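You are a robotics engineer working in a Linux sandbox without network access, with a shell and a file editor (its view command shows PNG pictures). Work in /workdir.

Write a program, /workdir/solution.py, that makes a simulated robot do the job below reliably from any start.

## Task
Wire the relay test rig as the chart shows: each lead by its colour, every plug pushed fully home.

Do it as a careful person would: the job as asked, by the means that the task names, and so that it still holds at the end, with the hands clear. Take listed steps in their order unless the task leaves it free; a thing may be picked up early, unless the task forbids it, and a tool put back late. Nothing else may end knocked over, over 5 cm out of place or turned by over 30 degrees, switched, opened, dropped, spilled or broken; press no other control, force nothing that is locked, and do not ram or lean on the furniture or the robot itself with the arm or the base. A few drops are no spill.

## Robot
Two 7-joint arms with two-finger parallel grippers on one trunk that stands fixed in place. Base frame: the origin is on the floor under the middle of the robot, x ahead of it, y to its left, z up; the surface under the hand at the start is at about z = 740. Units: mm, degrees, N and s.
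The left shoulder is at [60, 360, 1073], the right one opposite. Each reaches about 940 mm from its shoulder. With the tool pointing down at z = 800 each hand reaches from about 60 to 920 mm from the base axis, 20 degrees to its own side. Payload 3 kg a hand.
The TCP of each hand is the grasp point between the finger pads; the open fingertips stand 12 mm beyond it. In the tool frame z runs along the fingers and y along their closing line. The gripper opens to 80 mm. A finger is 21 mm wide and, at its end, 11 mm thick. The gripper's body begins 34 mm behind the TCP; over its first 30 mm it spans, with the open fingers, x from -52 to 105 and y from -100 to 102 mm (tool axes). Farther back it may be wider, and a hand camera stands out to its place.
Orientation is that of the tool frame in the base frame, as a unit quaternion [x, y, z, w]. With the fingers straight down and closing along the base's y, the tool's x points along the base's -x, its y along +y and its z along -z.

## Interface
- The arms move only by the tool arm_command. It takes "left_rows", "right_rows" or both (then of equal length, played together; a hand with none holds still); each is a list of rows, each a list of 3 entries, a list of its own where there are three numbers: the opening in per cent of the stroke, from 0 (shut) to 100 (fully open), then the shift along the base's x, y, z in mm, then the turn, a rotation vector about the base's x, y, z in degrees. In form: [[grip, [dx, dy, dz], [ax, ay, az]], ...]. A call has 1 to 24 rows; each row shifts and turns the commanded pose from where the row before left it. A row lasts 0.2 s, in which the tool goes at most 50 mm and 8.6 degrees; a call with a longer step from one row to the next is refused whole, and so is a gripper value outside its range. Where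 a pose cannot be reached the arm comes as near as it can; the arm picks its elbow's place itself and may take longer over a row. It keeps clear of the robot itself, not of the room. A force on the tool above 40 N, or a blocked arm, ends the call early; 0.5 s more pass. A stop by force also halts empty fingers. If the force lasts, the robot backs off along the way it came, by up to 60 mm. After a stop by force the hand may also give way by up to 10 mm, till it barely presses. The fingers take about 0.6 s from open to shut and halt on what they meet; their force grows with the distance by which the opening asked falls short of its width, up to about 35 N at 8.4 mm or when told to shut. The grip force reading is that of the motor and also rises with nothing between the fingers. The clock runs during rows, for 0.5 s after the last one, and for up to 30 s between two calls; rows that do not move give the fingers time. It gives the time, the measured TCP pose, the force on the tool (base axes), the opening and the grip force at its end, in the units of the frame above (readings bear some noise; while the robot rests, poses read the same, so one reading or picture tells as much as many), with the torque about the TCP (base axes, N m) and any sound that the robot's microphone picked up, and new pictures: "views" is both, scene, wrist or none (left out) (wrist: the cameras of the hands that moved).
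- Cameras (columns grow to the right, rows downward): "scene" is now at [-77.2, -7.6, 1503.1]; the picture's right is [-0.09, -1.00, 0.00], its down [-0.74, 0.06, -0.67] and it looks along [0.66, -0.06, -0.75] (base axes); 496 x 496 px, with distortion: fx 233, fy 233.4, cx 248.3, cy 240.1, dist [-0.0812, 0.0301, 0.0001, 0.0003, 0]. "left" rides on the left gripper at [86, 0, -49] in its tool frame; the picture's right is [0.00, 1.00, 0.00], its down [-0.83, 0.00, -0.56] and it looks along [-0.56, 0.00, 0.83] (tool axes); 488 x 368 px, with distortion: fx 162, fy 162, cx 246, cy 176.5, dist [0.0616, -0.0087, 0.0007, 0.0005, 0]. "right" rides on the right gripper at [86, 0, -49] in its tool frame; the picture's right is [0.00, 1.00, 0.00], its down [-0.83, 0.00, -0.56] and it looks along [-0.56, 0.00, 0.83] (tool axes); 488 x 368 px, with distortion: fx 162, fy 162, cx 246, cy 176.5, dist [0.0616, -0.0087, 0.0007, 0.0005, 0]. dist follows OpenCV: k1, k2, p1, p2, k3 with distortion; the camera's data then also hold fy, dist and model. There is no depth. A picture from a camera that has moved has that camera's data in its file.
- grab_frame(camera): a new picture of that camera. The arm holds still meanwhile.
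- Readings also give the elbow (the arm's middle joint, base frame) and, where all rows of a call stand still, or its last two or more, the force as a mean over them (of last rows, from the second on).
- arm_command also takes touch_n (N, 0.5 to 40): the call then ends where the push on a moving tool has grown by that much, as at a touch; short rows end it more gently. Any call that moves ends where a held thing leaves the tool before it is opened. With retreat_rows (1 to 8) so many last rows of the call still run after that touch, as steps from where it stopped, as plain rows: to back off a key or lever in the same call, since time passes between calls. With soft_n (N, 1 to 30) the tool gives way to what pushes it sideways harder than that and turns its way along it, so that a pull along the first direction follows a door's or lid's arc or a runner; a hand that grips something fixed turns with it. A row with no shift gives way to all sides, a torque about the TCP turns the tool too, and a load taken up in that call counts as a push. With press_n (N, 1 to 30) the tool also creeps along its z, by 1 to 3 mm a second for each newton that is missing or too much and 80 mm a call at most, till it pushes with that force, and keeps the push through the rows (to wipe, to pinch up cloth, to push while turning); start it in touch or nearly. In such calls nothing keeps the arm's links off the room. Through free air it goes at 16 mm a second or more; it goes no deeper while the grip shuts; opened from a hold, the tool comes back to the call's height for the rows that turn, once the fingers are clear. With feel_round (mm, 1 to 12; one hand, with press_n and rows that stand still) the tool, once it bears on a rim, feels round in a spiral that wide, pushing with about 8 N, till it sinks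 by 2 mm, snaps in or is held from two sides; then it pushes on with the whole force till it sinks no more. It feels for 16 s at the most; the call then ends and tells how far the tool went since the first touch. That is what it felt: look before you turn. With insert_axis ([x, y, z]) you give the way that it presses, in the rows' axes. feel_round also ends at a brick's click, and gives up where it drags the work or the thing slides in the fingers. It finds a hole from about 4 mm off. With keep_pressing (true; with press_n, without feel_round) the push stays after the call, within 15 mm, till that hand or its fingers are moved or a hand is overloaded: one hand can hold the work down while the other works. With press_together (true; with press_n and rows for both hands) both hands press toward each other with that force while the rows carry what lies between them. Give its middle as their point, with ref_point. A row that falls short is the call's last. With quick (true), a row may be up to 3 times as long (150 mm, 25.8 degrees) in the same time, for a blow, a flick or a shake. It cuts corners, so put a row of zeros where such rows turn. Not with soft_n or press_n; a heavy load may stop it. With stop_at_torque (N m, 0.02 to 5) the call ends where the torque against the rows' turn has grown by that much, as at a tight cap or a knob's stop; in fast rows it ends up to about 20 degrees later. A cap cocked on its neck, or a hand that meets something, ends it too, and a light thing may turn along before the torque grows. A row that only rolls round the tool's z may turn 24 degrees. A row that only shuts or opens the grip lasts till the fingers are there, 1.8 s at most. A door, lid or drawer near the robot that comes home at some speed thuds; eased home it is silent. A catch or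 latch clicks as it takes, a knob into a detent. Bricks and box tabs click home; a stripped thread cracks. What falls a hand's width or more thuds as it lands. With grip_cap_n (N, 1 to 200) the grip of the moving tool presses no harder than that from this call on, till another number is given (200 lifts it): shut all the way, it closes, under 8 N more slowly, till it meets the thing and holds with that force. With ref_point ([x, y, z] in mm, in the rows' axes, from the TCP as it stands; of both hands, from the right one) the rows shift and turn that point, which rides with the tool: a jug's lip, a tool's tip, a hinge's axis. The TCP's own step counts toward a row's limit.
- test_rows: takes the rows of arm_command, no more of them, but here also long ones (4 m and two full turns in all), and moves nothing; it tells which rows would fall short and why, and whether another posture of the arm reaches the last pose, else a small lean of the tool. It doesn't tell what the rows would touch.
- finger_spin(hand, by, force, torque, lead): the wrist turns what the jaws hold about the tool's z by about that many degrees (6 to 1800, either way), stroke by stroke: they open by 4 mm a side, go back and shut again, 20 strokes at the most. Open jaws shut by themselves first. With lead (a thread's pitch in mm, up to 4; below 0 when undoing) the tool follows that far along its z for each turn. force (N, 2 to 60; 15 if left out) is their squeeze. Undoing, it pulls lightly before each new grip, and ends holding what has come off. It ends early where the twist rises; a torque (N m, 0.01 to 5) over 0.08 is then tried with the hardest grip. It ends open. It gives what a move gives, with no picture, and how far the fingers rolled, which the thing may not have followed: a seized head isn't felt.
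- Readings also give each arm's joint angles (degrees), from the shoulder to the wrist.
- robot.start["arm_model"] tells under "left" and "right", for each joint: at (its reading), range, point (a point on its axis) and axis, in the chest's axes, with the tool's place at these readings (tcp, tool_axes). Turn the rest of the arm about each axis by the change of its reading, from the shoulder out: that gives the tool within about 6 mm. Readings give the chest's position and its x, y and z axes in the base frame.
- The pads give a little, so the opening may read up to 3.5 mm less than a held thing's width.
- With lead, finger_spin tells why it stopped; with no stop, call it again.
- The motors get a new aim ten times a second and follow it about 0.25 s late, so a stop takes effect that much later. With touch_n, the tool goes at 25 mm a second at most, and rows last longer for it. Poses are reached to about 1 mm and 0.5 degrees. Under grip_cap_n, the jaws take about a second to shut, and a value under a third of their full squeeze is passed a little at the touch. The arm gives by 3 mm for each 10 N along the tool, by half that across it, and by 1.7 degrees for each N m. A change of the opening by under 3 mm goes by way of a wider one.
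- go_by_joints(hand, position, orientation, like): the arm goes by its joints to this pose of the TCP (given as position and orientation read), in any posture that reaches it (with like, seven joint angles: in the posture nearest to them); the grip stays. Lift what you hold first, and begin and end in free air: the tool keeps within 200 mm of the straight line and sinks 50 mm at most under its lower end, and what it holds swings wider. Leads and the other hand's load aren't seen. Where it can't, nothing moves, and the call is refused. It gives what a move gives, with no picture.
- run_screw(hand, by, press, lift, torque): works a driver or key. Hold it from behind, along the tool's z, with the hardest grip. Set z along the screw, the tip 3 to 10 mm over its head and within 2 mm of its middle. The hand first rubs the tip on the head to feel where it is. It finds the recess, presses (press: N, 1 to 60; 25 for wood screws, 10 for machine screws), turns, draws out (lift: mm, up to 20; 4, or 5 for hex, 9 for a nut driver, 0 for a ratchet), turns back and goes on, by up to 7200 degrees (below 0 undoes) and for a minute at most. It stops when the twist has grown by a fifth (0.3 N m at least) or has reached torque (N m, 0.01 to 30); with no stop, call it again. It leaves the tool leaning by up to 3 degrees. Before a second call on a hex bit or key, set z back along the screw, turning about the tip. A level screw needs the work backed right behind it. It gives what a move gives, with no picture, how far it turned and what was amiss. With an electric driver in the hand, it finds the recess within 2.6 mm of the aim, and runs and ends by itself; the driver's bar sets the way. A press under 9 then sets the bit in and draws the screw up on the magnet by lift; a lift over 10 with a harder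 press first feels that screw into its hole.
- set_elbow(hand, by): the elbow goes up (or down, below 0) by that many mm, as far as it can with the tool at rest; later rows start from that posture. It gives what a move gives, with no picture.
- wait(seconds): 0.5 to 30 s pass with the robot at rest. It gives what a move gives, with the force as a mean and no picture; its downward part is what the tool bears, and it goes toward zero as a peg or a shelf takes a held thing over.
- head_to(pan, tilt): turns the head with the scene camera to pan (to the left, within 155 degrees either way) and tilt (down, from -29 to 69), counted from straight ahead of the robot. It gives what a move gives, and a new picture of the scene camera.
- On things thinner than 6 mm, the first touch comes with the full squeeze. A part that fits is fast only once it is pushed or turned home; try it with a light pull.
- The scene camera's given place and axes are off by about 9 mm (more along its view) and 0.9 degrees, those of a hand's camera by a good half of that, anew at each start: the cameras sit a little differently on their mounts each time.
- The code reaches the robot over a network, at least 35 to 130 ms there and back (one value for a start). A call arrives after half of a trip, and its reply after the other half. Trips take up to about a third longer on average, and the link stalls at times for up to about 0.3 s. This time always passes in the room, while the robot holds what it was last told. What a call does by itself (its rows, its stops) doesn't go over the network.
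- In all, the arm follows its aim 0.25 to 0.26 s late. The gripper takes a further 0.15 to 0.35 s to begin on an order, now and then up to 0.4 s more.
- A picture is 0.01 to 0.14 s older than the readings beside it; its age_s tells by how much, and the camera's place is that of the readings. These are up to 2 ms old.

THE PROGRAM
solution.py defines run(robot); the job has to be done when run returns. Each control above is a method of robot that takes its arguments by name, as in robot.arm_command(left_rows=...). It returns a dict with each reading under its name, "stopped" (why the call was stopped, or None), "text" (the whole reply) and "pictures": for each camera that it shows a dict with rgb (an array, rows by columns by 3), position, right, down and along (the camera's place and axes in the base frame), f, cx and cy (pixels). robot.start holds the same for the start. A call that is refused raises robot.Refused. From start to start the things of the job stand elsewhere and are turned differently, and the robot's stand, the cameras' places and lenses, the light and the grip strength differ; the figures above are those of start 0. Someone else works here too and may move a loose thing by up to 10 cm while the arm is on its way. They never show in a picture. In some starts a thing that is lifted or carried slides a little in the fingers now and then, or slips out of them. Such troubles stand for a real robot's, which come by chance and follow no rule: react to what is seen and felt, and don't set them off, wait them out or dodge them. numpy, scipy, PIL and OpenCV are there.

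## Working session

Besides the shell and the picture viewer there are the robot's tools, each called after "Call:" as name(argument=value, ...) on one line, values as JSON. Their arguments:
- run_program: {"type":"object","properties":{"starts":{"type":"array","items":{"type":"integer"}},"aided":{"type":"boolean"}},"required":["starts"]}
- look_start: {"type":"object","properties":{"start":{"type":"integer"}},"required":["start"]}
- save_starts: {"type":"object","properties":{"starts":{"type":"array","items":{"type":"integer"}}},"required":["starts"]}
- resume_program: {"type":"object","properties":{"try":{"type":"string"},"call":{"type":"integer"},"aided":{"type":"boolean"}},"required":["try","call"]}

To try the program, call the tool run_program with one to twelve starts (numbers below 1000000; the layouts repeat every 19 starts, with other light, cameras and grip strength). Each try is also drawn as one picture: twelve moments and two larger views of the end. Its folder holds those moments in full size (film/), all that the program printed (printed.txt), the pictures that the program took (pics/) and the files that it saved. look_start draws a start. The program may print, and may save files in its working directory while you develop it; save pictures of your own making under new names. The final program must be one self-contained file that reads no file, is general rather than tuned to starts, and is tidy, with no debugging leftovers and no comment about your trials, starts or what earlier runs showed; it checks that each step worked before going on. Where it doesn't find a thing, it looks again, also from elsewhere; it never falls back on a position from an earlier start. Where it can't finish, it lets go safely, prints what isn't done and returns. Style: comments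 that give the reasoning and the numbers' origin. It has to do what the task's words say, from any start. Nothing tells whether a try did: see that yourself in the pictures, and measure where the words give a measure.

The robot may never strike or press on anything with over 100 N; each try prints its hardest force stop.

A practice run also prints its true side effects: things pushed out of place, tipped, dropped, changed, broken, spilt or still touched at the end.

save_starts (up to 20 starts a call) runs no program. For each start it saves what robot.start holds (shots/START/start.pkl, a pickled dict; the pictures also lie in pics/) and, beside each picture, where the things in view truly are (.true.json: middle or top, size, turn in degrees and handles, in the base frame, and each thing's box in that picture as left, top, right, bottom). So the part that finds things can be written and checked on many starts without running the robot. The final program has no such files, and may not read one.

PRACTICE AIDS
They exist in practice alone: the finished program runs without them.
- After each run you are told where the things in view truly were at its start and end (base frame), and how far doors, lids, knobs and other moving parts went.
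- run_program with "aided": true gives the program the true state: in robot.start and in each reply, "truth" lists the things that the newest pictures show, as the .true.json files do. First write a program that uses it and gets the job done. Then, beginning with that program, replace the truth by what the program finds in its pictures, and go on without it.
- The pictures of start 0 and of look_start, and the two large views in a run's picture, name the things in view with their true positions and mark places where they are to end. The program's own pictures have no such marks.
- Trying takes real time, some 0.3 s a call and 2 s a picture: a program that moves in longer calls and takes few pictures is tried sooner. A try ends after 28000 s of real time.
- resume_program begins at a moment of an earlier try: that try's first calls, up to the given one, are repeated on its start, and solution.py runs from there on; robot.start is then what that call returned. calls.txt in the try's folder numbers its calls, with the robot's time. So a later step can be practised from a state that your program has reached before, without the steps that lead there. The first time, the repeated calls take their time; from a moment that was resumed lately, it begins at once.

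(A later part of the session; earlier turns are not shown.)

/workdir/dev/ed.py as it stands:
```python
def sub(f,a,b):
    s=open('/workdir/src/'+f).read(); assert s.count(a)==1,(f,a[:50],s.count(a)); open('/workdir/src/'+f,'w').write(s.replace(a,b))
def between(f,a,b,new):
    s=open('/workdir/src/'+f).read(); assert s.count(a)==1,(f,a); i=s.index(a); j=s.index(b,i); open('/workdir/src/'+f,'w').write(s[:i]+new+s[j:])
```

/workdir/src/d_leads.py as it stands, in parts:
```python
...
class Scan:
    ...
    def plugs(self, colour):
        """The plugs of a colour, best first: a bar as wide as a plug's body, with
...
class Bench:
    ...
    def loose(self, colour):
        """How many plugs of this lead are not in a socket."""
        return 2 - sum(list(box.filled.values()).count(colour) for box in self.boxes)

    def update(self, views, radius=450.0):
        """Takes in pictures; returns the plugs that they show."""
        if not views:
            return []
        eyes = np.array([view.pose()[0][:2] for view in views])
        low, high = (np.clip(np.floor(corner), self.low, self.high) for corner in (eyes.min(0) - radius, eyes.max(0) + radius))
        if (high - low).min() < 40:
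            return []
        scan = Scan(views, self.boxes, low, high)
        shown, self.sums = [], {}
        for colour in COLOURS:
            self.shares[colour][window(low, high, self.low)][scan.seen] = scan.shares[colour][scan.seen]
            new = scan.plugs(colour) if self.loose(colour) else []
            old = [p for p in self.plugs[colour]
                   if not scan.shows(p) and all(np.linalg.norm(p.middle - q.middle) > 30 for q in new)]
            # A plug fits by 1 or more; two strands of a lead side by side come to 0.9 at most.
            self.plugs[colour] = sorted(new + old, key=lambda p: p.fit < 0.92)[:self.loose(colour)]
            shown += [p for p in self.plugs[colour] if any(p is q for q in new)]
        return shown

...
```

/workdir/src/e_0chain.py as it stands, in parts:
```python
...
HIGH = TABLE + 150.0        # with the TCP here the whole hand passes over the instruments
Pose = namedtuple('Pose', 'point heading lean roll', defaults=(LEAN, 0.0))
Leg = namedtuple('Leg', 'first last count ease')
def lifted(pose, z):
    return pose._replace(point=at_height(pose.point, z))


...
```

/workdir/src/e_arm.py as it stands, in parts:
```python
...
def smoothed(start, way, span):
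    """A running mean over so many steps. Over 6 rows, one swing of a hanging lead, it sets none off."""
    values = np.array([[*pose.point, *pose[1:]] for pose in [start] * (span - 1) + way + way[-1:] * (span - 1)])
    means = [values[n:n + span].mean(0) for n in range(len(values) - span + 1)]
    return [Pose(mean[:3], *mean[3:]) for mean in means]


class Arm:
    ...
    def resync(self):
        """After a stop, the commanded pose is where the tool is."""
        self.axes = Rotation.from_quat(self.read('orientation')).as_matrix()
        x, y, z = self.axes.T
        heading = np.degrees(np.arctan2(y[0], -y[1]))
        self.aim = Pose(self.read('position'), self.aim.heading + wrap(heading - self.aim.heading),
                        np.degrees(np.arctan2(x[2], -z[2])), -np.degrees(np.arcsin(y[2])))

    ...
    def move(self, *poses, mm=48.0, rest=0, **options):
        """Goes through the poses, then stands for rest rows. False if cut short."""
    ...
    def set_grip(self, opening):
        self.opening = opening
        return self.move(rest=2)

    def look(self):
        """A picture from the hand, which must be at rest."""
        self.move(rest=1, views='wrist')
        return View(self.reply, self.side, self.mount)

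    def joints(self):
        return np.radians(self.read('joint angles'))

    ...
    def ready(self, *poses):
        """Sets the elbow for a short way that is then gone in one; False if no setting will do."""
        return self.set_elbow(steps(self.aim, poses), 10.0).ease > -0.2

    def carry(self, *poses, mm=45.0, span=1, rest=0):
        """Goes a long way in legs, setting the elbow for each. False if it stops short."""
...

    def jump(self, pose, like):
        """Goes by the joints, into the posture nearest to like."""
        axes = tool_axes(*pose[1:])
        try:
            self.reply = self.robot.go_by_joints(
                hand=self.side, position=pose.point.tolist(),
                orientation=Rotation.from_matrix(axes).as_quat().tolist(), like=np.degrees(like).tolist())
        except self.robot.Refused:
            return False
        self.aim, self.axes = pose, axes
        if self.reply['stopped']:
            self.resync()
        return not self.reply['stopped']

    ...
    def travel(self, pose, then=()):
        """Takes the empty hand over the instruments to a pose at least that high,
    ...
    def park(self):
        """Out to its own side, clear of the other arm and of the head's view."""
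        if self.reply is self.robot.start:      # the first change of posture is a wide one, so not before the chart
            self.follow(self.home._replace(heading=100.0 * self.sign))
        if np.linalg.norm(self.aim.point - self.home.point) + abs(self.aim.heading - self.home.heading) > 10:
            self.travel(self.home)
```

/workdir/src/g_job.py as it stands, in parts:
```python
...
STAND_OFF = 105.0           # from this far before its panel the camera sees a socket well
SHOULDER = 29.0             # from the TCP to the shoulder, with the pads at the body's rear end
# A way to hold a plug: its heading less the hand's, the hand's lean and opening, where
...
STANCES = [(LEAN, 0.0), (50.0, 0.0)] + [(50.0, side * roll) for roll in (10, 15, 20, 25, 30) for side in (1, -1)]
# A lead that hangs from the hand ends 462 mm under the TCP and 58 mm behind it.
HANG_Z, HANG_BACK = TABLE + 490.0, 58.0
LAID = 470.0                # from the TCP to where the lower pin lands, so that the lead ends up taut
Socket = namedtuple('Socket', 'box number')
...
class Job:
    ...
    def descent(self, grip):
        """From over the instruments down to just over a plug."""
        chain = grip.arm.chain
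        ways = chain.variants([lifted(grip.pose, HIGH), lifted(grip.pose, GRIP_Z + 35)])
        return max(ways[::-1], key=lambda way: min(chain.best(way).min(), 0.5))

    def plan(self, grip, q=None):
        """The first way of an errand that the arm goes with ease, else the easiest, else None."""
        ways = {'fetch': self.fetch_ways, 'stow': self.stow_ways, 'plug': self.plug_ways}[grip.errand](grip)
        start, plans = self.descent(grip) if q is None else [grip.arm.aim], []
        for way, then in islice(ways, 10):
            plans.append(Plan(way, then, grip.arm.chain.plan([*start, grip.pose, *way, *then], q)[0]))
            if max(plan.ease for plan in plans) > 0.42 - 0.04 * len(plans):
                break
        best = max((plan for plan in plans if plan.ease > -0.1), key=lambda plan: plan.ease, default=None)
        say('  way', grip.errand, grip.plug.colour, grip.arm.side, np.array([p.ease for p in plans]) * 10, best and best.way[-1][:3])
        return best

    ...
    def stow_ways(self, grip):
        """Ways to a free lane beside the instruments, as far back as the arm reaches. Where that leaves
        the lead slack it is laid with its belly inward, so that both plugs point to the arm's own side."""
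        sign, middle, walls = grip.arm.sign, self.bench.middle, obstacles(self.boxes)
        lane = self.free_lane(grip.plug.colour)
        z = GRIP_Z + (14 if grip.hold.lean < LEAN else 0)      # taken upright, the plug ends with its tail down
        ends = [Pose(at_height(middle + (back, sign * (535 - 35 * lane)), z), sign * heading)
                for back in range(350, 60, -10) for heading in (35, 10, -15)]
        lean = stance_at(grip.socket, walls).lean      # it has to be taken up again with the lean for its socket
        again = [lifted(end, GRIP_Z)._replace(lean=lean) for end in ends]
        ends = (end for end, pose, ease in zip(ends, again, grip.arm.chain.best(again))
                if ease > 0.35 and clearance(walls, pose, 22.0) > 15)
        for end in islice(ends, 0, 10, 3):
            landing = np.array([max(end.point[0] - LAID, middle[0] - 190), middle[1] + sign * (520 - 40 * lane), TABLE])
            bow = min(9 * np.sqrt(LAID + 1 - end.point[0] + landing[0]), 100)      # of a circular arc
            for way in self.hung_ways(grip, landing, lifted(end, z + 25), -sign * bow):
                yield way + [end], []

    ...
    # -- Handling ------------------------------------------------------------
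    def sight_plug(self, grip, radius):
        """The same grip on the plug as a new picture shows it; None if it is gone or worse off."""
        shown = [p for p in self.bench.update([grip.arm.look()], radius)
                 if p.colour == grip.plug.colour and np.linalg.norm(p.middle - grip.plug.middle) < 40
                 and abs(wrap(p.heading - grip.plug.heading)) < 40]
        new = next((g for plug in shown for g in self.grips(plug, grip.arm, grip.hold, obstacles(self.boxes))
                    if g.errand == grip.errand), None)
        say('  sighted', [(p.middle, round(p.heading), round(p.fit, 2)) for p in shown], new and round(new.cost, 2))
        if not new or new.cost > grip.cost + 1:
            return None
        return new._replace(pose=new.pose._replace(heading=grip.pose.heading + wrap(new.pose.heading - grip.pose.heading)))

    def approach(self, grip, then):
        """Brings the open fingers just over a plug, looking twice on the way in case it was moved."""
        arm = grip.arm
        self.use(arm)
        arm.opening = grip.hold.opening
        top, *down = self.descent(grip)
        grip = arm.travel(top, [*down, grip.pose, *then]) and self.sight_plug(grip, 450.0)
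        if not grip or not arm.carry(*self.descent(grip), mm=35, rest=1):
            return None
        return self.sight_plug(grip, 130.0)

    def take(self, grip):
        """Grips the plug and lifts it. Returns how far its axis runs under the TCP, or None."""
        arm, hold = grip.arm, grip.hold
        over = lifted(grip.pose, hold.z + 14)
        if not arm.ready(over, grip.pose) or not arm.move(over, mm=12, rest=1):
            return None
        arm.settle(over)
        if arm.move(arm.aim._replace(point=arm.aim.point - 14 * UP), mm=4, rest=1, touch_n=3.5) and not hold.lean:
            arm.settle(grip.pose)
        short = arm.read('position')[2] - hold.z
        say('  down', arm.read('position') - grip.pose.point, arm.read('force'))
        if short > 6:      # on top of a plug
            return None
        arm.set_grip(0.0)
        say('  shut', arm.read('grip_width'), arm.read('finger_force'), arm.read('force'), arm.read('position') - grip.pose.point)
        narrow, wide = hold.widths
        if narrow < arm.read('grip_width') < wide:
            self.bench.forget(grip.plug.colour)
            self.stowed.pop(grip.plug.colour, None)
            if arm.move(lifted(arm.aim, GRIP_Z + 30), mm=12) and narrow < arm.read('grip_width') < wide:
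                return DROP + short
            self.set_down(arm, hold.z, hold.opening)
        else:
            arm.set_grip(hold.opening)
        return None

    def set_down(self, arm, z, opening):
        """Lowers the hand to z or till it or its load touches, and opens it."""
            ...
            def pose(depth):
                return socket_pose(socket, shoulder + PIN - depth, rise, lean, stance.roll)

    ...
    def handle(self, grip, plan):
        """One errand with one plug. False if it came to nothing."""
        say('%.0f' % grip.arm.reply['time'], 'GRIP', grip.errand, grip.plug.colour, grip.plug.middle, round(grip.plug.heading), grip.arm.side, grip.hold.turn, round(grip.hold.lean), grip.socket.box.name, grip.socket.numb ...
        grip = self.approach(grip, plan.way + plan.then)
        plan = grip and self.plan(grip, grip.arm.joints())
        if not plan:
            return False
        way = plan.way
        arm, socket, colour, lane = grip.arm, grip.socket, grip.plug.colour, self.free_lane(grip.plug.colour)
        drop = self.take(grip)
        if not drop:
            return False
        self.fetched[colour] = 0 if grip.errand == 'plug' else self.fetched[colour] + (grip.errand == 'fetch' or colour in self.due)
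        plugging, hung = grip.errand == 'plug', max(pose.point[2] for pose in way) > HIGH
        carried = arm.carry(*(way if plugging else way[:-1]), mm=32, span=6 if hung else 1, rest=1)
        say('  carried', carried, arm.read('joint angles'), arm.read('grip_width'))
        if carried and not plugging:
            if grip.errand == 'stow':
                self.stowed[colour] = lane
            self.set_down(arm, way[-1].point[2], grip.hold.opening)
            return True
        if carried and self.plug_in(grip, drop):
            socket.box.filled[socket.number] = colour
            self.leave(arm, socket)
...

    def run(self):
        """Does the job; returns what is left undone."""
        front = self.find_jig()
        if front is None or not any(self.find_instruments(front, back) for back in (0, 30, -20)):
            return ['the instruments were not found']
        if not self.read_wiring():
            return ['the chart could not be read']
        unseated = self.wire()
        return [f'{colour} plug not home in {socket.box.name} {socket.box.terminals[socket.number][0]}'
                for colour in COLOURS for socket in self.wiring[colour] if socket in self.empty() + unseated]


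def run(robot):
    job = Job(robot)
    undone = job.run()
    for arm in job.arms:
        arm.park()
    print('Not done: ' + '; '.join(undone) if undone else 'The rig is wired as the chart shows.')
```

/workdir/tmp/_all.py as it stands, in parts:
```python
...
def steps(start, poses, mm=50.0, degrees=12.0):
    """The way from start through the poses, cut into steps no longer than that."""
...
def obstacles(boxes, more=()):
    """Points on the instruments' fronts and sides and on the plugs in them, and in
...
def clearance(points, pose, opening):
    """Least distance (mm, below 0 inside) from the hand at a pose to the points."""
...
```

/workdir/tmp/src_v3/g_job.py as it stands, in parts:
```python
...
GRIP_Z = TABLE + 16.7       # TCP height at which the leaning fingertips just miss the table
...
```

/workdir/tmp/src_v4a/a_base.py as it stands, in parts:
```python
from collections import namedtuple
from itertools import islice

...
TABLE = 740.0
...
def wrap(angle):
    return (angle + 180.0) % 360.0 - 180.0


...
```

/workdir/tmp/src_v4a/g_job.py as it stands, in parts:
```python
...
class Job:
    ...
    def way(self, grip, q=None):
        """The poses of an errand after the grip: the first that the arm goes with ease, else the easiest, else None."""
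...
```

```bash
cd /workdir; cat src/b_rig.py src/c_chart.py; cat dev/rec.py; cat dev/e17.py; sed -n 255,263p src/g_job.py; cat dev/sum.sh dev/sb.sh
```

```text
# ---------------------------------------------------------------------------
# The instruments and their sockets
# ---------------------------------------------------------------------------
class Instrument:
    """pose is x, y of the front panel's middle and the heading into the panel."""

    def __init__(self, name, pose):
        self.name, self.pose = name, np.array(pose, float)
        self.width, self.depth, self.height, self.pitch, self.terminals = INSTRUMENTS[name]
        self.filled = {}     # terminal number: colour of the plug in it

    @property
    def heading(self):
        return self.pose[2]

    def sockets(self, pose=None):
        x, y, heading = self.pose if pose is None else pose
        count = len(self.terminals)
        left = ((count - 1) / 2 - np.arange(count)) * self.pitch
        return np.array([x, y, SOCKET_Z]) + left[:, None] * along(heading + 90)

    def local(self, points):
        """Points as (into the panel, to the left, above the table)."""
        axes = np.stack([along(self.heading), along(self.heading + 90), UP], 1)
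        return (points - at_height(self.pose, TABLE)) @ axes

    def distance(self, points):
        c = self.local(points)
        out = np.stack([np.abs(c[..., 0] - self.depth / 2) - self.depth / 2,
                        np.abs(c[..., 1]) - self.width / 2, c[..., 2] - self.height], -1)
        return np.linalg.norm(np.maximum(out, 0), axis=-1) + np.minimum(out.max(-1), 0)

    def hides(self, eye, points, spare=0.0):
        """Whether the case, grown by spare, lies between the eye and the points."""
        a = self.local(eye)
        d = self.local(points) - a
        d[np.abs(d) < 1e-6] = 1e-6
        t0 = (np.array([-spare, -self.width / 2 - spare, -50]) - a) / d
        t1 = (np.array([self.depth + spare, self.width / 2 + spare, self.height + spare]) - a) / d
        enter, leave = np.minimum(t0, t1).max(-1), np.maximum(t0, t1).min(-1)
        return (enter < leave) & (enter < 1) & (leave > 0)


def rough_jig(view):
    """Middle of the jig's front panel to about 25 mm, from the head camera:
    the green circuit board on the pale blue lid. None if there is none."""
    step, lid = 4.0, TABLE + INSTRUMENTS['jig'][2]
    x, y = np.meshgrid(np.arange(350, 1150, step), np.arange(-600, 600, step), indexing='ij')
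    rgb, seen = view.sample(np.stack([x, y, np.full_like(x, lid)], -1))
    middle = seen & (x < 870) & (np.abs(y) < 400)
    if not middle.any():
        return None
    r, g, b = np.moveaxis(rgb / np.median(rgb[middle], 0), -1, 0)
    green = np.clip((g - np.maximum(r, b)) / 0.12, 0, 1) * seen
    blue = np.clip((b - r) / 0.15, 0, 1) * (b > g) * seen
    score = cv2.blur(green, (25, 19)) * cv2.blur(blue, (61, 39))     # board 100 x 76, lid 244 x 156
    best = np.unravel_index(score.argmax(), score.shape)
    if score[best] < 0.04:
        return None
    return np.array([x[best] - INSTRUMENTS['jig'][1] / 2, y[best]])


def disc_evidence(view, centres, heading):
    """How much each point looks like the middle of a socket's disc (-0.5 to 1,
    0 where unseen), per disc colour. Every disc is darker than the panel round
    it in red or in green, all the way round; lettering isn't."""
    turn = np.arange(8) * np.pi / 4
    ring = np.cos(turn)[:, None] * along(heading + 90) + np.sin(turn)[:, None] * UP
    outside = 1.35 * DISC * ring - 1.2 * UP      # the lettering begins 15 mm over a disc's middle
    rgb, seen = view.sample(centres[..., None, :] + np.concatenate([0.6 * DISC * ring, outside]))
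    level = np.log(rgb[..., :2].min(-1))
    rise = np.sort(level[..., 8:] - level[..., :8], -1)
    score = np.clip((rise[..., 0] + rise[..., 1]) / 0.3, -0.5, 1)
    r, g, b = np.moveaxis(np.log(rgb[..., :8, :].mean(-2) / rgb[..., 8:, :].mean(-2)), -1, 0)
    fits = {'green': g - r > 0.25, 'red': r - g > 0.35}
    plain = ~fits['green'] & ~fits['red']
    fits.update(black=plain & (g < -0.55), grey=plain & (g > -0.75))
    return {colour: np.where(fit, score, np.minimum(score, 0)) * seen.all(-1) for colour, fit in fits.items()}


def find_row(views, name, near, reach, headings, slack=0):
    """Best pose of an instrument's row of sockets within reach (x, y) of near,
    with each disc's evidence. slack (grid steps) lets the views disagree."""
    step, row = 2.0, Instrument(name, (0, 0, 0))
    rim = np.max([np.abs(row.sockets((0, 0, h))[0, :2]) for h in headings], 0) + 2 * step
    xs, ys = (np.arange(-r, r + step, step) + c for c, r in zip(near, reach + rim))
    grid = np.stack(np.meshgrid(xs, ys, [SOCKET_Z], indexing='ij'), -1)[:, :, 0]
    maps = {}
    for view in views:
        for colour, score in disc_evidence(view, grid, float(np.mean(headings))).items():
            score = cv2.dilate(score.astype(np.float32), np.ones((2 * slack + 1,) * 2, np.uint8))
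            maps[colour] = maps.get(colour, 0) + score
    i, j = (rim / step).astype(int)
    best = None
    for heading in headings:
        offsets = (row.sockets((0, 0, heading))[:, :2] / step).round().astype(int)
        parts = np.array([maps[colour][i + di:len(xs) - i + di, j + dj:len(ys) - j + dj]
                          for (di, dj), (_, colour) in zip(offsets, row.terminals)])
        total = cv2.blur(np.minimum(parts, 1 + 0.3 * parts).sum(0), (3, 3))
        a, b = np.unravel_index(total.argmax(), total.shape)
        if best is None or total[a, b] > best[0]:
            best = total[a, b], np.array([xs[i + a], ys[j + b], heading]), parts[:, a, b]
    return best[1:]


def sight_sockets(view, box, reach=14.0):
    """[(view, box, terminal number, pixel)] for the discs that show whole."""
    eye = view.pose()[0]
    pose, evidence = find_row([view], box.name, box.pose[:2], reach, box.heading + np.array([-3.0, 0.0, 3.0]))
    across, up = np.meshgrid(*[np.arange(-16, 16.1, 0.5)] * 2)
    left, found = along(pose[2] + 90), []
    for k, centre in enumerate(box.sockets(pose)):
        sight = centre - eye
        if k in box.filled or evidence[k] < 0.5 or sight @ along(pose[2]) < 0.3 * np.linalg.norm(sight):
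            continue
        for _ in range(3):
            rgb, seen = view.sample(centre + across[..., None] * left + up[..., None] * UP)
            level, radius = rgb[..., :2].min(-1), np.hypot(across, up)
            panel = np.median(level[(radius > DISC + 2) & (radius < DISC + 4.5)])
            disc = np.median(level[(radius > 5) & (radius < DISC - 2)])
            share = np.clip(((panel - level) / max(panel - disc, 1.0) - 0.25) * 2, 0, 1)
            share[radius < 5] = 1.0     # the metal collar and the hole
            share[radius > DISC + 3] = 0.0
            shift = np.array([(share * across).sum(), (share * up).sum()]) / share.sum()
            centre = centre + shift[0] * left + shift[1] * UP
        area = share.sum() * 0.25 / (np.pi * DISC ** 2)
        if seen[radius < DISC + 3].all() and 0.75 < area < 1.3 and np.hypot(*shift) < 0.5:
            found.append((view, box, k, view.project(centre[None])[0]))
    return found


def adjust(sightings, boxes, mounts):
    """Fit the instruments' poses and the hand cameras' mounts to the sighted
    discs, in place. A mount is known to about 4 mm (8 along the view) and 0.6
    degrees, a disc's middle to 0.3 pixels. Returns each sighting's miss in pixels."""
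    start = np.concatenate([box.pose for box in boxes] + list(mounts.values()))
    count = 3 * len(boxes)
    spread = np.concatenate([np.tile([30.0, 30.0, 10.0], len(boxes)), np.tile([4.0, 4.0, 8.0, 0.6, 0.6, 0.6], len(mounts))])
    prior = np.concatenate([start[:count], np.zeros(6 * len(mounts))])
    groups = {}
    for n, (view, box, k, pixel) in enumerate(sightings):
        groups.setdefault((view, box), []).append(n)
    number = np.array([s[2] for s in sightings])
    pixels = np.array([s[3] for s in sightings])

    def misses(values):
        pose = dict(zip(boxes, values[:count].reshape(-1, 3)))
        mount = dict(zip(mounts, values[count:].reshape(-1, 6)))
        out = np.zeros((len(sightings), 2))
        for (view, box), ns in groups.items():
            out[ns] = view.project(box.sockets(pose[box])[number[ns]], mount.get(view.camera)) - pixels[ns]
        return out

    fit = start
    for loss in ('soft_l1', 'cauchy'):
        fit = least_squares(lambda v: np.concatenate([misses(v).ravel() / 0.3, (v - prior) / spread]),
                            fit, loss=loss, f_scale=2.5, x_scale=spread).x
    for box, pose in zip(boxes, fit[:count].reshape(-1, 3)):
        box.pose = pose
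    for mount, values in zip(mounts.values(), fit[count:].reshape(-1, 6)):
        mount[:] = values
    return np.linalg.norm(misses(fit), axis=1)

# ---------------------------------------------------------------------------
# The chart
# ---------------------------------------------------------------------------
def read_chart(view, jig):
    """{colour: its two (instrument, terminal number)}, or None if unreadable.

    The chart draws all twelve terminals in one row: a dot in the lead's colour
    where one goes, a ring where none does. A reading counts only if the twelve
    marks are evenly spread and show each colour exactly twice."""
    step = 1.5
    # Seen on an upright plane about where the chart stands, the row is straight.
    z, y = np.meshgrid(np.arange(1350, 850, -step), jig.pose[1] + np.arange(400, -400, -step), indexing='ij')
    rgb, seen = view.sample(np.stack([np.full_like(y, jig.pose[0] + 260), y, z], -1))
    paper = cv2.blur(cv2.dilate(cv2.blur(rgb, (5, 5)), np.ones((21, 21), np.uint8)), (21, 21))
    ratio = rgb / paper
    ink = cv2.GaussianBlur(np.clip(1 - ratio.min(-1), 0, 1) * seen, (0, 0), 3.0)
    shares = colour_shares(cv2.blur(ratio, (3, 3)))
    peaks = np.argwhere((ink >= cv2.dilate(ink, np.ones((5, 5), np.uint8))) & (ink > 0.15))
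    if len(peaks) < 12:
        return None
    table = np.array([shares[c][tuple(peaks.T)] for c in COLOURS])
    kind = np.where(table.max(0) > 0.6, table.argmax(0), len(COLOURS))
    strength = ink[tuple(peaks.T)]
    terminals = [(name, k) for name, spec in INSTRUMENTS.items() for k in range(len(spec[-1]))]
    # The gap between two instruments is a fifth wider than that inside one.
    slots = np.cumsum([1.2 if k == 0 else 1.0 for _, k in terminals])
    slots = (slots - slots[0]) / (slots[-1] - slots[0])
    span = peaks[None] - peaks[:, None]
    wide = (span[..., 1] * step > 240) & (span[..., 1] * step < 480) & (np.abs(span[..., 0]) < 0.15 * span[..., 1])
    first, last = np.nonzero(wide)
    miss, nearest = cKDTree(peaks).query(peaks[first, None] + slots[:, None] * span[first, last, None])
    counts = (kind[nearest][..., None] == np.arange(len(COLOURS))).sum(1)
    valid = (miss.max(1) < 0.033 * span[first, last, 1]) & (counts == 2).all(1)
    if not valid.any():
        return None
    row = kind[nearest[np.where(valid, strength[nearest].sum(1) - 0.03 * miss.sum(1), -np.inf).argmax()]]
    return {colour: [terminals[n] for n in np.flatnonzero(row == c)] for c, colour in enumerate(COLOURS)}

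import pickle,time,traceback
class Rec:
    def __init__(s,r): s.r=r; s.log=[]; s.start=r.start; s.Refused=r.Refused; s.n=0
    def __getattr__(s,n):
        f=getattr(s.r,n)
        def g(**k):
            s.n+=1
            try: rep=f(**k)
            except s.Refused as e:
                say('    refused',n,np.round(k.get('position',0)),str(e)[:100]); raise
            if n!='test_rows':
                rep['call']=(s.n,n,k); s.log.append(rep)
                st=rep['stopped'] or ''
                if (st and 'as much as was asked' not in st and 'it sank' not in st) or 'out of reach' in rep['text']: say('    !',n,st[:110],[l[:160] for l in rep['text'].split('\n') if 'reach' in l])
                if rep.get('heard','snap')!='snap': say('    heard',rep['heard'])
            elif 'every row' not in rep['text']: say('    ?',rep['text'][28:150])
            return rep
        return g
LOGF=open('q.txt','w'); REC=[]
def say(*a): print('[%d]'%(REC[0].n if REC else 0),*a,file=LOGF,flush=True)
def TRUTH(arm,colour):
    p=arm.read('position'); T=[t for t in arm.reply.get('truth',[]) if t['name']==colour+' banana plug']
    if not T: return ''
    t=min(T,key=lambda t:np.linalg.norm(t['centre']-p)); d=t['centre']-p; h=arm.aim.heading
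    return 'true',t['centre'],np.array([d@along(h)+8,d@along(h+90),d[2]]),t.get('tilt')
np.set_printoptions(precision=1,suppress=True,linewidth=200,legacy='1.25')
_run=run
def run(robot):
    r=Rec(robot); REC.append(r)
    try: _run(r)
    except Exception: say(traceback.format_exc()); print('CRASH')
    pickle.dump(r.log,open('log.pkl','wb'))

def _run(robot):
    def low(r):
        T=[t['centre'] for t in r.get('truth',[]) if t['name']=='yellow banana plug']
        return r.get('time'),min(T,key=lambda c:c[2]) if T else None
    for n,d in ((13,4.0),(10,0.8),(10,0.8),(10,0.8),(5,4.2)):
        r=robot.arm_command(right_rows=[[0,[0,0,d],[0,0,0]]]*n,views='scene'); say(r['right_position'],low(r))
    for n in range(8):
        time.sleep(0.1); r=robot.grab_frame(camera='scene'); say(*low(r))
            costs['plug'] = cost + min(arm.chain.strain(*socket_pose(socket, SHOULDER, 0.0)[:2]), 2) / 2
        return [Grip(plug, arm, hold, pose, socket, errand, cost) for errand, cost in costs.items()]

    def choose(self):
        """The next grip. The leads lie across each other, and a finished one would cover
        the rest. So they are first lifted off, the uppermost first, and stowed at the
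        sides; then they are wired one by one, and one that is begun is finished."""
        walls, covered, front = obstacles(self.boxes), self.bench.covered(), self.in_front()
        waiting = [c for c in COLOURS if len(front) < 2 and self.bench.loose(c) == 2 and self.must_wait(c)]
#!/bin/bash
# short story of a run
grep -E 'GRIP|SETBACK|SEARCH|  IN|spot|refused|!|heard|Traceback|Error' $1/q.txt | grep -v 'heard pop' | sed -E "s/\('true'.*//; s/ +/ /g; s/ 746\. ?//; s/ 756\.7//; s/arm_command stopped in row//; s/\(the readings.*//; s/! set_elbow.*out of reach.*/!E/; s/! arm_command.*out of reach.*/!R/; s/refused go_by_joints.*/!J/; s/\.[0-9]?([] ])/\1/g; s/SETBACK/SB/; s/ left / L /; s/ right / R /; s/\] [0-9]+ GRIP/] GRIP/" | cut -c1-${2:-110} | awk '{ if ($0 ~ /GRIP|SEARCH/) {sub(/GRIP /,""); printf "\n%s", $0} else {sub(/^\[[0-9]+\]/,""); printf "%s", $0} } END {print ""}'
#!/bin/bash
# sb.sh RUN : the last lines before each setback
for d in /workdir/runs/$1_start*; do awk -v r=${d##*start} '/ GRIP /{g=$4" "$5" "$(NF-4)" "$(NF-3)" "$(NF-2); a="";b=""} /SETBACK/{ s=g"|"substr(b,index(b," ")); if (s!=last) print r": "g" | "a" | "b; last=s} !/travel|leg|jump/{a=b; b=$0}' $d/q.txt; done | sed -E "s/array//g; s/ +/ /g; s/\('true'[^|]*//g; s/(\.[0-9])[0-9]+/\1/g; s/ 746\. ?//g; s/\[[0-9]+\] [0-9]+ GRIP[^|]*//" | cut -c1-${2:-170}
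```

```bash
cd /workdir; rm -rf tmp/src_v4b; cp -r src tmp/src_v4b; cd dev; cat ed.py; cat > /tmp/p1.py <<'EOF'
from ed import *
G='g_job.py'
sub('e_arm.py','Over 6 rows, one swing of a hanging lead, it sets none off.','Over 8 rows, the 1.55 s of a hanging lead\'s swing, it sets none off.')
sub('e_arm.py','''    def jump(self, pose, like):''','''    def hoist(self, way):
        """Carries a plug along a way that may lift its whole lead. The lower plug has to leave
        the table very slowly: snatched up, it swings by 120 mm and may come down off the bench."""
        high = [n for n, pose in enumerate(way) if pose.point[2] > HANG_Z - 1]
        if not high:
            return self.carry(*way, mm=32, rest=1)
        top = way[high[0]]
        below = [pose for pose in way[:high[0]] if pose.point[2] < HANG_Z - 85]
        return (self.carry(*below, lifted(top, HANG_Z - 70), mm=32, span=8) and self.ready(top)
                and self.move(lifted(top, HANG_Z - 43), mm=4) and self.move(lifted(top, HANG_Z - 10), mm=1)
                and self.carry(*way[high[0]:], mm=32, span=8, rest=1))

    def jump(self, pose, like):''')
sub(G,'''# A lead that hangs from the hand ends 462 mm under the TCP and 58 mm behind it.
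HANG_Z, HANG_BACK = TABLE + 490.0, 58.0
''','')
sub('e_0chain.py','''Pose = namedtuple(''','''# A lead that hangs from the hand ends 462 mm under the TCP and 58 mm behind it.
HANG_Z, HANG_BACK = TABLE + 490.0, 58.0
Pose = namedtuple(''')
sub(G,'''        plugging, hung = grip.errand == 'plug', max(pose.point[2] for pose in way) > HIGH
        carried = arm.carry(*(way if plugging else way[:-1]), mm=32, span=6 if hung else 1, rest=1)
''','''        plugging = grip.errand == 'plug'
        carried = arm.hoist(way if plugging else way[:-1])
''')
sub(G,'sign * (520 - 40 * lane)','sign * (525 - 40 * lane)')
# wide opening while looking
sub(G,'''        arm.opening = grip.hold.opening
        top, *down = self.descent(grip)
        grip = arm.travel(top, [*down, grip.pose, *then]) and self.sight_plug(grip, 450.0)
        if not grip or not arm.carry(*self.descent(grip), mm=35, rest=1):
            return None
        return self.sight_plug(grip, 130.0)
''','''        arm.opening = PEEP
        top, *down = self.descent(grip)
        grip = arm.travel(top, [*down, grip.pose, *then]) and self.sight_plug(grip, 450.0, sure=False)
        if not grip:
            return None
        down = self.descent(grip)
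        if clearance(obstacles(self.boxes), down[-1], PEEP) < 6:
            arm.set_grip(grip.hold.opening)
        return arm.carry(*down, mm=35, rest=1) and self.sight_plug(grip, 130.0)
''')
sub(G,'''        over = lifted(grip.pose, hold.z + 14)
        if not''','''        over = lifted(grip.pose, hold.z + 14)
        arm.set_grip(hold.opening)
        if not''')
sub(G,'''SHOULDER = 29.0 ''','''PEEP = 56.0                 # opened this far, the fingers hide no part of a plug under them
SHOULDER = 29.0 ''')
between(G,'''    def sight_plug(self, grip, radius):''','''        new = next((g for plug''','''    def sight_plug(self, grip, radius, sure=True):
        """The same grip on the plug as a new picture shows it; None if it is gone or
        worse off. Unless it has to be sure, a plug that is merely hidden counts as there."""
        shown = self.bench.update([grip.arm.look()], radius)
        shown = [p for p in (shown if sure else self.bench.plugs[grip.plug.colour])
                 if p.colour == grip.plug.colour and np.linalg.norm(p.middle - grip.plug.middle) < 40
                 and abs(wrap(p.heading - grip.plug.heading)) < 40]
''')
sub('d_leads.py','''            new = scan.plugs(colour) if self.loose(colour) else []
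''','''            # Against the floor, the bench's front edge may look like a black plug.
            new = [p for p in (scan.plugs(colour) if self.loose(colour) else []) if p.middle[0] > self.middle[0] - 262]
''')
sub(G,'''    def plan(self, grip, q=None):
        """The first way of an errand that the arm goes with ease, else the easiest, else None."""
''','''    def plan(self, grip, q=None, earlier=()):
        """The first way of an errand that the arm goes with ease, else the easiest, else None.
        q is the arm's posture if it is over the plug already; earlier plans are tried first."""
''')
sub(G,"for way, then in islice(ways, 10):","for way, then, *_ in chained(earlier, islice(ways, 10)):")
sub('a_base.py','from itertools import islice','from itertools import chain as chained, islice')
sub(G,"plan = grip and self.plan(grip, grip.arm.joints())","plan = grip and self.plan(grip, grip.arm.joints(), [plan])")
EOF
python3 /tmp/p1.py 2>&1 || (cp /tmp/p1.py p1.py; python3 p1.py; rm p1.py); cd ..; diff -r tmp/src_v4b src | head -150
```

```text
def sub(f,a,b):
    s=open('/workdir/src/'+f).read(); assert s.count(a)==1,(f,a[:50],s.count(a)); open('/workdir/src/'+f,'w').write(s.replace(a,b))
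def between(f,a,b,new):
    s=open('/workdir/src/'+f).read(); assert s.count(a)==1,(f,a); i=s.index(a); j=s.index(b,i); open('/workdir/src/'+f,'w').write(s[:i]+new+s[j:])
Traceback (most recent call last):
  File "/tmp/p1.py", line 1, in <module>
    from ed import *
ModuleNotFoundError: No module named 'ed'
diff -r tmp/src_v4b/a_base.py src/a_base.py
2c2
< from itertools import islice
---
> from itertools import chain as chained, islice
diff -r tmp/src_v4b/d_leads.py src/d_leads.py
169c169,170
<             new = scan.plugs(colour) if self.loose(colour) else []
---
>             # Against the floor, the bench's front edge may look like a black plug.
>             new = [p for p in (scan.plugs(colour) if self.loose(colour) else []) if p.middle[0] > self.middle[0] - 262]
diff -r tmp/src_v4b/e_0chain.py src/e_0chain.py
7a8,9
> # A lead that hangs from the hand ends 462 mm under the TCP and 58 mm behind it.
> HANG_Z, HANG_BACK = TABLE + 490.0, 58.0
diff -r tmp/src_v4b/e_arm.py src/e_arm.py
6c6
<     """A running mean over so many steps. Over 6 rows, one swing of a hanging lead, it sets none off."""
---
>     """A running mean over so many steps. Over 8 rows, the 1.55 s of a hanging lead's swing, it sets none off."""
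131a132,143
> 
>     def hoist(self, way):
>         """Carries a plug along a way that may lift its whole lead. The lower plug has to leave
>         the table very slowly: snatched up, it swings by 120 mm and may come down off the bench."""
>         high = [n for n, pose in enumerate(way) if pose.point[2] > HANG_Z - 1]
>         if not high:
>             return self.carry(*way, mm=32, rest=1)
>         top = way[high[0]]
>         below = [pose for pose in way[:high[0]] if pose.point[2] < HANG_Z - 85]
>         return (self.carry(*below, lifted(top, HANG_Z - 70), mm=32, span=8) and self.ready(top)
>                 and self.move(lifted(top, HANG_Z - 43), mm=4) and self.move(lifted(top, HANG_Z - 10), mm=1)
>                 and self.carry(*way[high[0]:], mm=32, span=8, rest=1))
diff -r tmp/src_v4b/g_job.py src/g_job.py
7a8
> PEEP = 56.0                 # opened this far, the fingers hide no part of a plug under them
24,25d24
< # A lead that hangs from the hand ends 462 mm under the TCP and 58 mm behind it.
< HANG_Z, HANG_BACK = TABLE + 490.0, 58.0
287,288c286,288
<     def plan(self, grip, q=None):
<         """The first way of an errand that the arm goes with ease, else the easiest, else None."""
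---
>     def plan(self, grip, q=None, earlier=()):
>         """The first way of an errand that the arm goes with ease, else the easiest, else None.
>         q is the arm's posture if it is over the plug already; earlier plans are tried first."""
291c291
<         for way, then in islice(ways, 10):
---
>         for way, then, *_ in chained(earlier, islice(ways, 10)):
337c337
<             landing = np.array([max(end.point[0] - LAID, middle[0] - 190), middle[1] + sign * (520 - 40 * lane), TABLE])
---
>             landing = np.array([max(end.point[0] - LAID, middle[0] - 190), middle[1] + sign * (525 - 40 * lane), TABLE])
412,414c412,416
<     def sight_plug(self, grip, radius):
<         """The same grip on the plug as a new picture shows it; None if it is gone or worse off."""
<         shown = [p for p in self.bench.update([grip.arm.look()], radius)
---
>     def sight_plug(self, grip, radius, sure=True):
>         """The same grip on the plug as a new picture shows it; None if it is gone or
>         worse off. Unless it has to be sure, a plug that is merely hidden counts as there."""
>         shown = self.bench.update([grip.arm.look()], radius)
>         shown = [p for p in (shown if sure else self.bench.plugs[grip.plug.colour])
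428c430
<         arm.opening = grip.hold.opening
---
>         arm.opening = PEEP
430,431c432,433
<         grip = arm.travel(top, [*down, grip.pose, *then]) and self.sight_plug(grip, 450.0)
<         if not grip or not arm.carry(*self.descent(grip), mm=35, rest=1):
---
>         grip = arm.travel(top, [*down, grip.pose, *then]) and self.sight_plug(grip, 450.0, sure=False)
>         if not grip:
433c435,438
<         return self.sight_plug(grip, 130.0)
---
>         down = self.descent(grip)
>         if clearance(obstacles(self.boxes), down[-1], PEEP) < 6:
>             arm.set_grip(grip.hold.opening)
>         return arm.carry(*down, mm=35, rest=1) and self.sight_plug(grip, 130.0)
438a444
>         arm.set_grip(hold.opening)
575c581
<         plan = grip and self.plan(grip, grip.arm.joints())
---
>         plan = grip and self.plan(grip, grip.arm.joints(), [plan])
584,585c590,591
<         plugging, hung = grip.errand == 'plug', max(pose.point[2] for pose in way) > HIGH
<         carried = arm.carry(*(way if plugging else way[:-1]), mm=32, span=6 if hung else 1, rest=1)
---
>         plugging = grip.errand == 'plug'
>         carried = arm.hoist(way if plugging else way[:-1])
```

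```bash
cd /workdir/dev; cat > p1.py <<'EOF'
from ed import *
between('e_arm.py','''        high = [n for n, pose''','''    def jump(''','''        top = next((n for n, pose in enumerate(way) if pose.point[2] > HANG_Z - 1), None)
        if top is None:
            return self.carry(*way, mm=32, rest=1)
        low = sum(pose.point[2] < HANG_Z - 70 for pose in way[:top])
        slow = [pose for n, pose in enumerate(steps(way[low - 1], way[low:top + 1], 1.0))
                if n % 4 == 3 or HANG_Z - 43 < pose.point[2] < HANG_Z - 10]
        return (self.carry(*way[:low], mm=32, span=8) and self.ready(*way[low:top + 1]) and self.move(*slow)
                and self.carry(*way[top:], mm=32, span=8, rest=1))

''')
sub('g_job.py','''    job = Job(robot)
    undone = job.run()
    for arm in job.arms:
        arm.park()
''','''    job = Job(robot)
    try:
        undone = job.run()
    except robot.Refused as refusal:
        undone = [f'a move was refused ({refusal})']
        job.let_go()
    for arm in job.arms:
        arm.park()
''')
sub('g_job.py','''    def run(self):''','''    def let_go(self):
        """Puts down whatever the hands hold."""
        for arm in self.arms:
            arm.resync()
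            if arm.opening == 0:
                self.set_down(arm, GRIP_Z, 22.0)

    def run(self):''')
EOF
python3 p1.py; rm p1.py; cd ..; dev/build.sh
```

```text
1724 solution.py
```

Call:
run_program(starts=[10,13,111,123,130,142], aided=true)

```text
start 10: the program ran to its end; ended at 1869 s after 1207 calls; force stops 0; side effects: none; picture: runs/030_start10/film.png
truly, at the start (base frame, mm): red test lead middle [325.0, 125.0, 742.0]; red banana plug middle [323.0, 362.0, 746.0], turned -154.0 degrees; red banana plug middle [328.0, -112.0, 746.0], turned 34.0 degrees; blue test lead middle [388.0, 14.0, 742.0]; blue banana plug middle [379.0, 251.0, 746.0], turned -11.0 degrees; blue banana plug middle [400.0, -223.0, 746.0], turned 35.0 degrees; green test lead middle [479.0, -62.0, 743.0]; green banana plug middle [430.0, 169.0, 746.0], turned -169.0 degrees; green banana plug middle [549.0, -286.0, 746.0], turned -147.0 degrees; yellow test lead middle [517.0, -13.0, 742.0]; yellow banana plug middle [562.0, 219.0, 746.0], turned 72.0 degrees; yellow banana plug middle [486.0, -248.0, 746.0], turned 29.0 degrees; black test lead middle [549.0, 122.0, 742.0]; black banana plug middle [559.0, 358.0, 746.0], turned -30.0 degrees; black banana plug middle [527.0, -113.0, 746.0], turned -16.0 degrees; milliohm meter middle [665.0, -166.0, 802.0], turned -96.0 degrees
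truly, at the end (base frame, mm): red test lead middle [325.0, 125.0, 742.0]; red banana plug middle [323.0, 362.0, 746.0], turned -154.0 degrees; red banana plug middle [328.0, -112.0, 746.0], turned 34.0 degrees; blue test lead middle [461.0, -68.0, 761.0]; blue banana plug middle [599.0, -18.0, 792.0], turned -91.0 degrees; blue banana plug middle [562.0, -155.0, 792.0], turned -98.0 degrees; green test lead middle [477.0, 273.0, 764.0]; green banana plug middle [602.0, 181.0, 792.0], turned 93.0 degrees; green banana plug middle [585.0, 364.0, 792.0], turned 139.0 degrees; yellow test lead middle [463.0, -80.0, 766.0]; yellow banana plug middle [558.0, -200.0, 792.0], turned -95.0 degrees; yellow banana plug middle [600.0, 22.0, 792.0], turned 89.0 degrees; black test lead middle [483.0, 220.0, 764.0]; black banana plug middle [601.0, 102.0, 792.0], turned 89.0 degrees; black banana plug middle [586.0, 319.0, 792.0], turned -88.0 degrees; bench supply middle [689.0, 321.0, 802.0], turned -89.0 degrees
Not done: red plug not home in supply PLUS; red plug not home in jig A1

start 13: the program ran to its end; ended at 1327 s after 787 calls; force stops 0; side effects: none; picture: runs/030_start13/film.png
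truly, at the start (base frame, mm): red test lead middle [496.0, 14.0, 742.0]; red banana plug middle [484.0, 251.0, 746.0], turned -152.0 degrees; red banana plug middle [508.0, -223.0, 746.0], turned 36.0 degrees; blue test lead middle [589.0, 123.0, 742.0]; blue banana plug middle [639.0, 355.0, 746.0], turned -18.0 degrees; blue banana plug middle [541.0, -109.0, 746.0], turned 10.0 degrees; green test lead middle [596.0, -78.0, 742.0]; green banana plug middle [610.0, 159.0, 746.0], turned -14.0 degrees; green banana plug middle [580.0, -314.0, 746.0], turned 136.0 degrees; yellow test lead middle [621.0, 0.0, 742.0]; yellow banana plug middle [616.0, 237.0, 746.0], turned -144.0 degrees; yellow banana plug middle [627.0, -237.0, 746.0], turned 111.0 degrees; black test lead middle [683.0, 29.0, 742.0]; black banana plug middle [668.0, 265.0, 746.0], turned -17.0 degrees; black banana plug middle [702.0, -207.0, 746.0], turned 17.0 degrees; bench supply middle [810.0, 212.0, 802.0], turned -85.0 degrees
truly, at the end (base frame, mm): red test lead middle [597.0, 72.0, 765.0]; red banana plug middle [709.0, 157.0, 792.0], turned 95.0 degrees; red banana plug middle [731.0, 33.0, 792.0], turned -89.0 degrees; blue test lead middle [612.0, -188.0, 764.0]; blue banana plug middle [724.0, -271.0, 792.0], turned 88.0 degrees; green test lead middle [597.0, 136.0, 770.0]; green banana plug middle [727.0, 73.0, 792.0], turned 95.0 degrees; green banana plug middle [703.0, 247.0, 792.0], turned -84.0 degrees; yellow test lead middle [617.0, -192.0, 764.0]; yellow banana plug middle [724.0, -316.0, 792.0], turned -91.0 degrees; black test lead middle [603.0, 84.0, 763.0]; black banana plug middle [734.0, -6.0, 792.0], turned -92.0 degrees; black banana plug middle [707.0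, 202.0, 792.0], turned 103.0 degrees
The rig is wired as the chart shows.

start 111: the program ran to its end; ended at 1566 s after 1009 calls; force stops 1, the hardest at 40 N; side effects: none; picture: runs/030_start111/film.png
truly, at the start (base frame, mm): red test lead middle [285.0, -118.0, 742.0]; red banana plug middle [296.0, 119.0, 746.0], turned -157.0 degrees; red banana plug middle [274.0, -355.0, 746.0], turned 31.0 degrees; blue test lead middle [328.0, 35.0, 742.0]; blue banana plug middle [321.0, 272.0, 746.0], turned -11.0 degrees; blue banana plug middle [336.0, -202.0, 746.0], turned 35.0 degrees; green test lead middle [402.0, -95.0, 742.0]; green banana plug middle [392.0, 142.0, 746.0], turned -146.0 degrees; green banana plug middle [411.0, -331.0, 746.0], turned 145.0 degrees; yellow test lead middle [434.0, 32.0, 742.0]; yellow banana plug middle [428.0, 268.0, 746.0], turned -152.0 degrees; yellow banana plug middle [440.0, -205.0, 746.0], turned 131.0 degrees; black test lead middle [462.0, -91.0, 742.0]; black banana plug middle [474.0, 145.0, 746.0], turned -23.0 degrees; black banana plug middle [453.0, -328.0, 746.0], turned 11.0 degrees; milliohm meter middle [625.0, -266.0, 802.0], turned -95.0 degrees
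truly, at the end (base frame, mm): red test lead middle [400.0, 98.0, 763.0]; red banana plug middle [498.0, 34.0, 792.0], turned -84.0 degrees; red banana plug middle [546.0, 161.0, 792.0], turned 98.0 degrees; blue test lead middle [395.0, -184.0, 765.0]; blue banana plug middle [517.0, -125.0, 792.0], turned 96.0 degrees; blue banana plug middle [522.0, -258.0, 792.0], turned -95.0 degrees; green test lead middle [393.0, 164.0, 766.0]; green banana plug middle [532.0, 249.0, 792.0], turned 99.0 degrees; green banana plug middle [496.0, 74.0, 792.0], turned 93.0 degrees; yellow test lead middle [398.0, -186.0, 764.0]; yellow banana plug middle [518.0, -302.0, 792.0], turned -95.0 degrees; yellow banana plug middle [513.0, -86.0, 792.0], turned 97.0 degrees; black test lead middle [406.0, 95.0, 763.0]; black banana plug middle [540.0, 205.0, 792.0], turned 98.0 degrees; black banana plug middle [504.0, -6.0, 792.0], turned -84.0 degrees; milliohm meter middle [625.0, -266.0, 802.0], turned -95.0 degrees
The rig is wired as the chart shows.

start 123: the program ran to its end; ended at 1517 s after 965 calls; force stops 0; side effects: none; picture: runs/030_start123/film.png
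truly, at the start (base frame, mm): red test lead middle [284.0, -67.0, 742.0]; red banana plug middle [289.0, 170.0, 746.0], turned -156.0 degrees; red banana plug middle [278.0, -304.0, 746.0], turned 32.0 degrees; blue test lead middle [337.0, -68.0, 742.0]; blue banana plug middle [356.0, 168.0, 746.0], turned -17.0 degrees; blue banana plug middle [319.0, -304.0, 746.0], turned 28.0 degrees; green test lead middle [444.0, -104.0, 742.0]; green banana plug middle [447.0, 133.0, 746.0], turned -106.0 degrees; green banana plug middle [436.0, -341.0, 746.0], turned 121.0 degrees; yellow test lead middle [404.0, 71.0, 742.0]; yellow banana plug middle [382.0, 307.0, 746.0], turned -148.0 degrees; yellow banana plug middle [425.0, -165.0, 746.0], turned 135.0 degrees; black test lead middle [467.0, 23.0, 742.0]; black banana plug middle [461.0, 260.0, 746.0], turned -19.0 degrees; black banana plug middle [474.0, -214.0, 746.0], turned 25.0 degrees; bench supply middle [614.0, 204.0, 802.0], turned -87.0 degrees
truly, at the end (base frame, mm): red test lead middle [386.0, 84.0, 764.0]; red banana plug middle [514.0, 154.0, 792.0], turned 93.0 degrees; red banana plug middle [507.0, 25.0, 792.0], turned -86.0 degrees; blue test lead middle [406.0, -190.0, 761.0]; blue banana plug middle [519.0, -135.0, 792.0], turned -86.0 degrees; blue banana plug middle [536.0, -259.0, 792.0], turned -103.0 degrees; green test lead middle [384.0, 150.0, 765.0]; green banana plug middle [509.0, 244.0, 792.0], turned 93.0 degrees; green banana plug middle [503.0, 65.0, 792.0], turned 105.0 degrees; yellow test lead middle [400.0, -195.0, 767.0]; yellow banana plug middle [516.0, -95.0, 792.0], turned 94.0 degrees; yellow banana plug middle [525.0, -303.0, 792.0], turned -98.0 degrees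; black test lead middle [392.0, 87.0, 767.0]; black banana plug middle [510.0, -15.0, 792.0], turned 91.0 degrees; black banana plug middle [511.0, 199.0, 792.0], turned 93.0 degrees; milliohm meter middle [637.0, -282.0, 802.0], turned -103.0 degrees
The rig is wired as the chart shows.

start 130: the program ran to its end; ended at 1543 s after 973 calls; force stops 0; side effects: none; picture: runs/030_start130/film.png
truly, at the start (base frame, mm): red test lead middle [285.0, -118.0, 742.0]; red banana plug middle [296.0, 119.0, 746.0], turned -157.0 degrees; red banana plug middle [274.0, -355.0, 746.0], turned 31.0 degrees; blue test lead middle [328.0, 35.0, 742.0]; blue banana plug middle [322.0, 272.0, 746.0], turned -11.0 degrees; blue banana plug middle [336.0, -202.0, 746.0], turned 35.0 degrees; green test lead middle [402.0, -95.0, 742.0]; green banana plug middle [392.0, 142.0, 746.0], turned -146.0 degrees; green banana plug middle [411.0, -332.0, 746.0], turned 145.0 degrees; yellow test lead middle [434.0, 32.0, 742.0]; yellow banana plug middle [429.0, 268.0, 746.0], turned -152.0 degrees; yellow banana plug middle [440.0, -206.0, 746.0], turned 131.0 degrees; black test lead middle [462.0, -92.0, 742.0]; black banana plug middle [474.0, 145.0, 746.0], turned -23.0 degrees; black banana plug middle [452.0, -329.0, 746.0], turned 11.0 degrees; milliohm meter middle [625.0, -267.0, 802.0], turned -95.0 degrees
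truly, at the end (base frame, mm): red test lead middle [402.0, 96.0, 761.0]; red banana plug middle [500.0, 32.0, 792.0], turned 99.0 degrees; red banana plug middle [546.0, 161.0, 792.0], turned 98.0 degrees; blue test lead middle [395.0, -194.0, 762.0]; blue banana plug middle [522.0, -258.0, 792.0], turned 123.0 degrees; blue banana plug middle [518.0, -127.0, 792.0], turned 98.0 degrees; green test lead middle [397.0, 145.0, 762.0]; green banana plug middle [495.0, 72.0, 792.0], turned 101.0 degrees; green banana plug middle [534.0, 250.0, 792.0], turned 97.0 degrees; yellow test lead middle [397.0, -197.0, 766.0]; yellow banana plug middle [517.0, -303.0, 792.0], turned -84.0 degrees; yellow banana plug middle [513.0, -87.0, 792.0], turned 96.0 degrees; black test lead middle [407.0, 92.0, 764.0]; black banana plug middle [540.0, 205.0, 792.0], turned 98.0 degrees; black banana plug middle [504.0, -8.0, 792.0], turned 111.0 degrees; milliohm meter middle [625.0, -267.0, 802.0], turned -95.0 degrees
The rig is wired as the chart shows.

start 142: the program ran to its end; ended at 2341 s after 1838 calls; force stops 2, the hardest at 46 N; side effects: none; picture: runs/030_start142/film.png
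truly, at the start (base frame, mm): red test lead middle [284.0, -67.0, 742.0]; red banana plug middle [289.0, 170.0, 746.0], turned -156.0 degrees; red banana plug middle [278.0, -304.0, 746.0], turned 32.0 degrees; blue test lead middle [337.0, -68.0, 742.0]; blue banana plug middle [356.0, 168.0, 746.0], turned -17.0 degrees; blue banana plug middle [319.0, -304.0, 746.0], turned 28.0 degrees; green test lead middle [444.0, -104.0, 742.0]; green banana plug middle [447.0, 133.0, 746.0], turned -106.0 degrees; green banana plug middle [436.0, -341.0, 746.0], turned 121.0 degrees; yellow test lead middle [404.0, 71.0, 742.0]; yellow banana plug middle [382.0, 307.0, 746.0], turned -148.0 degrees; yellow banana plug middle [425.0, -165.0, 746.0], turned 135.0 degrees; black test lead middle [467.0, 23.0, 742.0]; black banana plug middle [461.0, 260.0, 746.0], turned -19.0 degrees; black banana plug middle [474.0, -214.0, 746.0], turned 25.0 degrees; bench supply middle [614.0, 204.0, 802.0], turned -87.0 degrees
truly, at the end (base frame, mm): red test lead middle [462.0, -24.0, 774.0]; red banana plug middle [507.0, 26.0, 792.0], turned 93.0 degrees; red banana plug middle [431.0, 12.0, 754.0], turned 97.0 degrees; blue test lead middle [408.0, -207.0, 762.0]; green test lead middle [389.0, 141.0, 762.0]; green banana plug middle [505.0, 66.0, 792.0], turned 95.0 degrees; green banana plug middle [509.0, 244.0, 792.0], turned 95.0 degrees; yellow test lead middle [671.0, -485.0, 743.0]; yellow banana plug middle [894.0, -546.0, 747.0], turned -31.0 degrees; yellow banana plug middle [436.0, -468.0, 746.0], turned 87.0 degrees; black test lead middle [396.0, 82.0, 762.0]; black banana plug middle [511.0, 199.0, 792.0], turned 89.0 degrees; black banana plug middle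 [510.0, -14.0, 792.0], turned 96.0 degrees; milliohm meter middle [637.0, -282.0, 802.0], turned -103.0 degrees; burnt probe block middle [767.0, 720.0, 758.0], turned -78.0 degrees
Not done: red plug not home in supply PLUS; yellow plug not home in jig COM; yellow plug not home in meter HI
```

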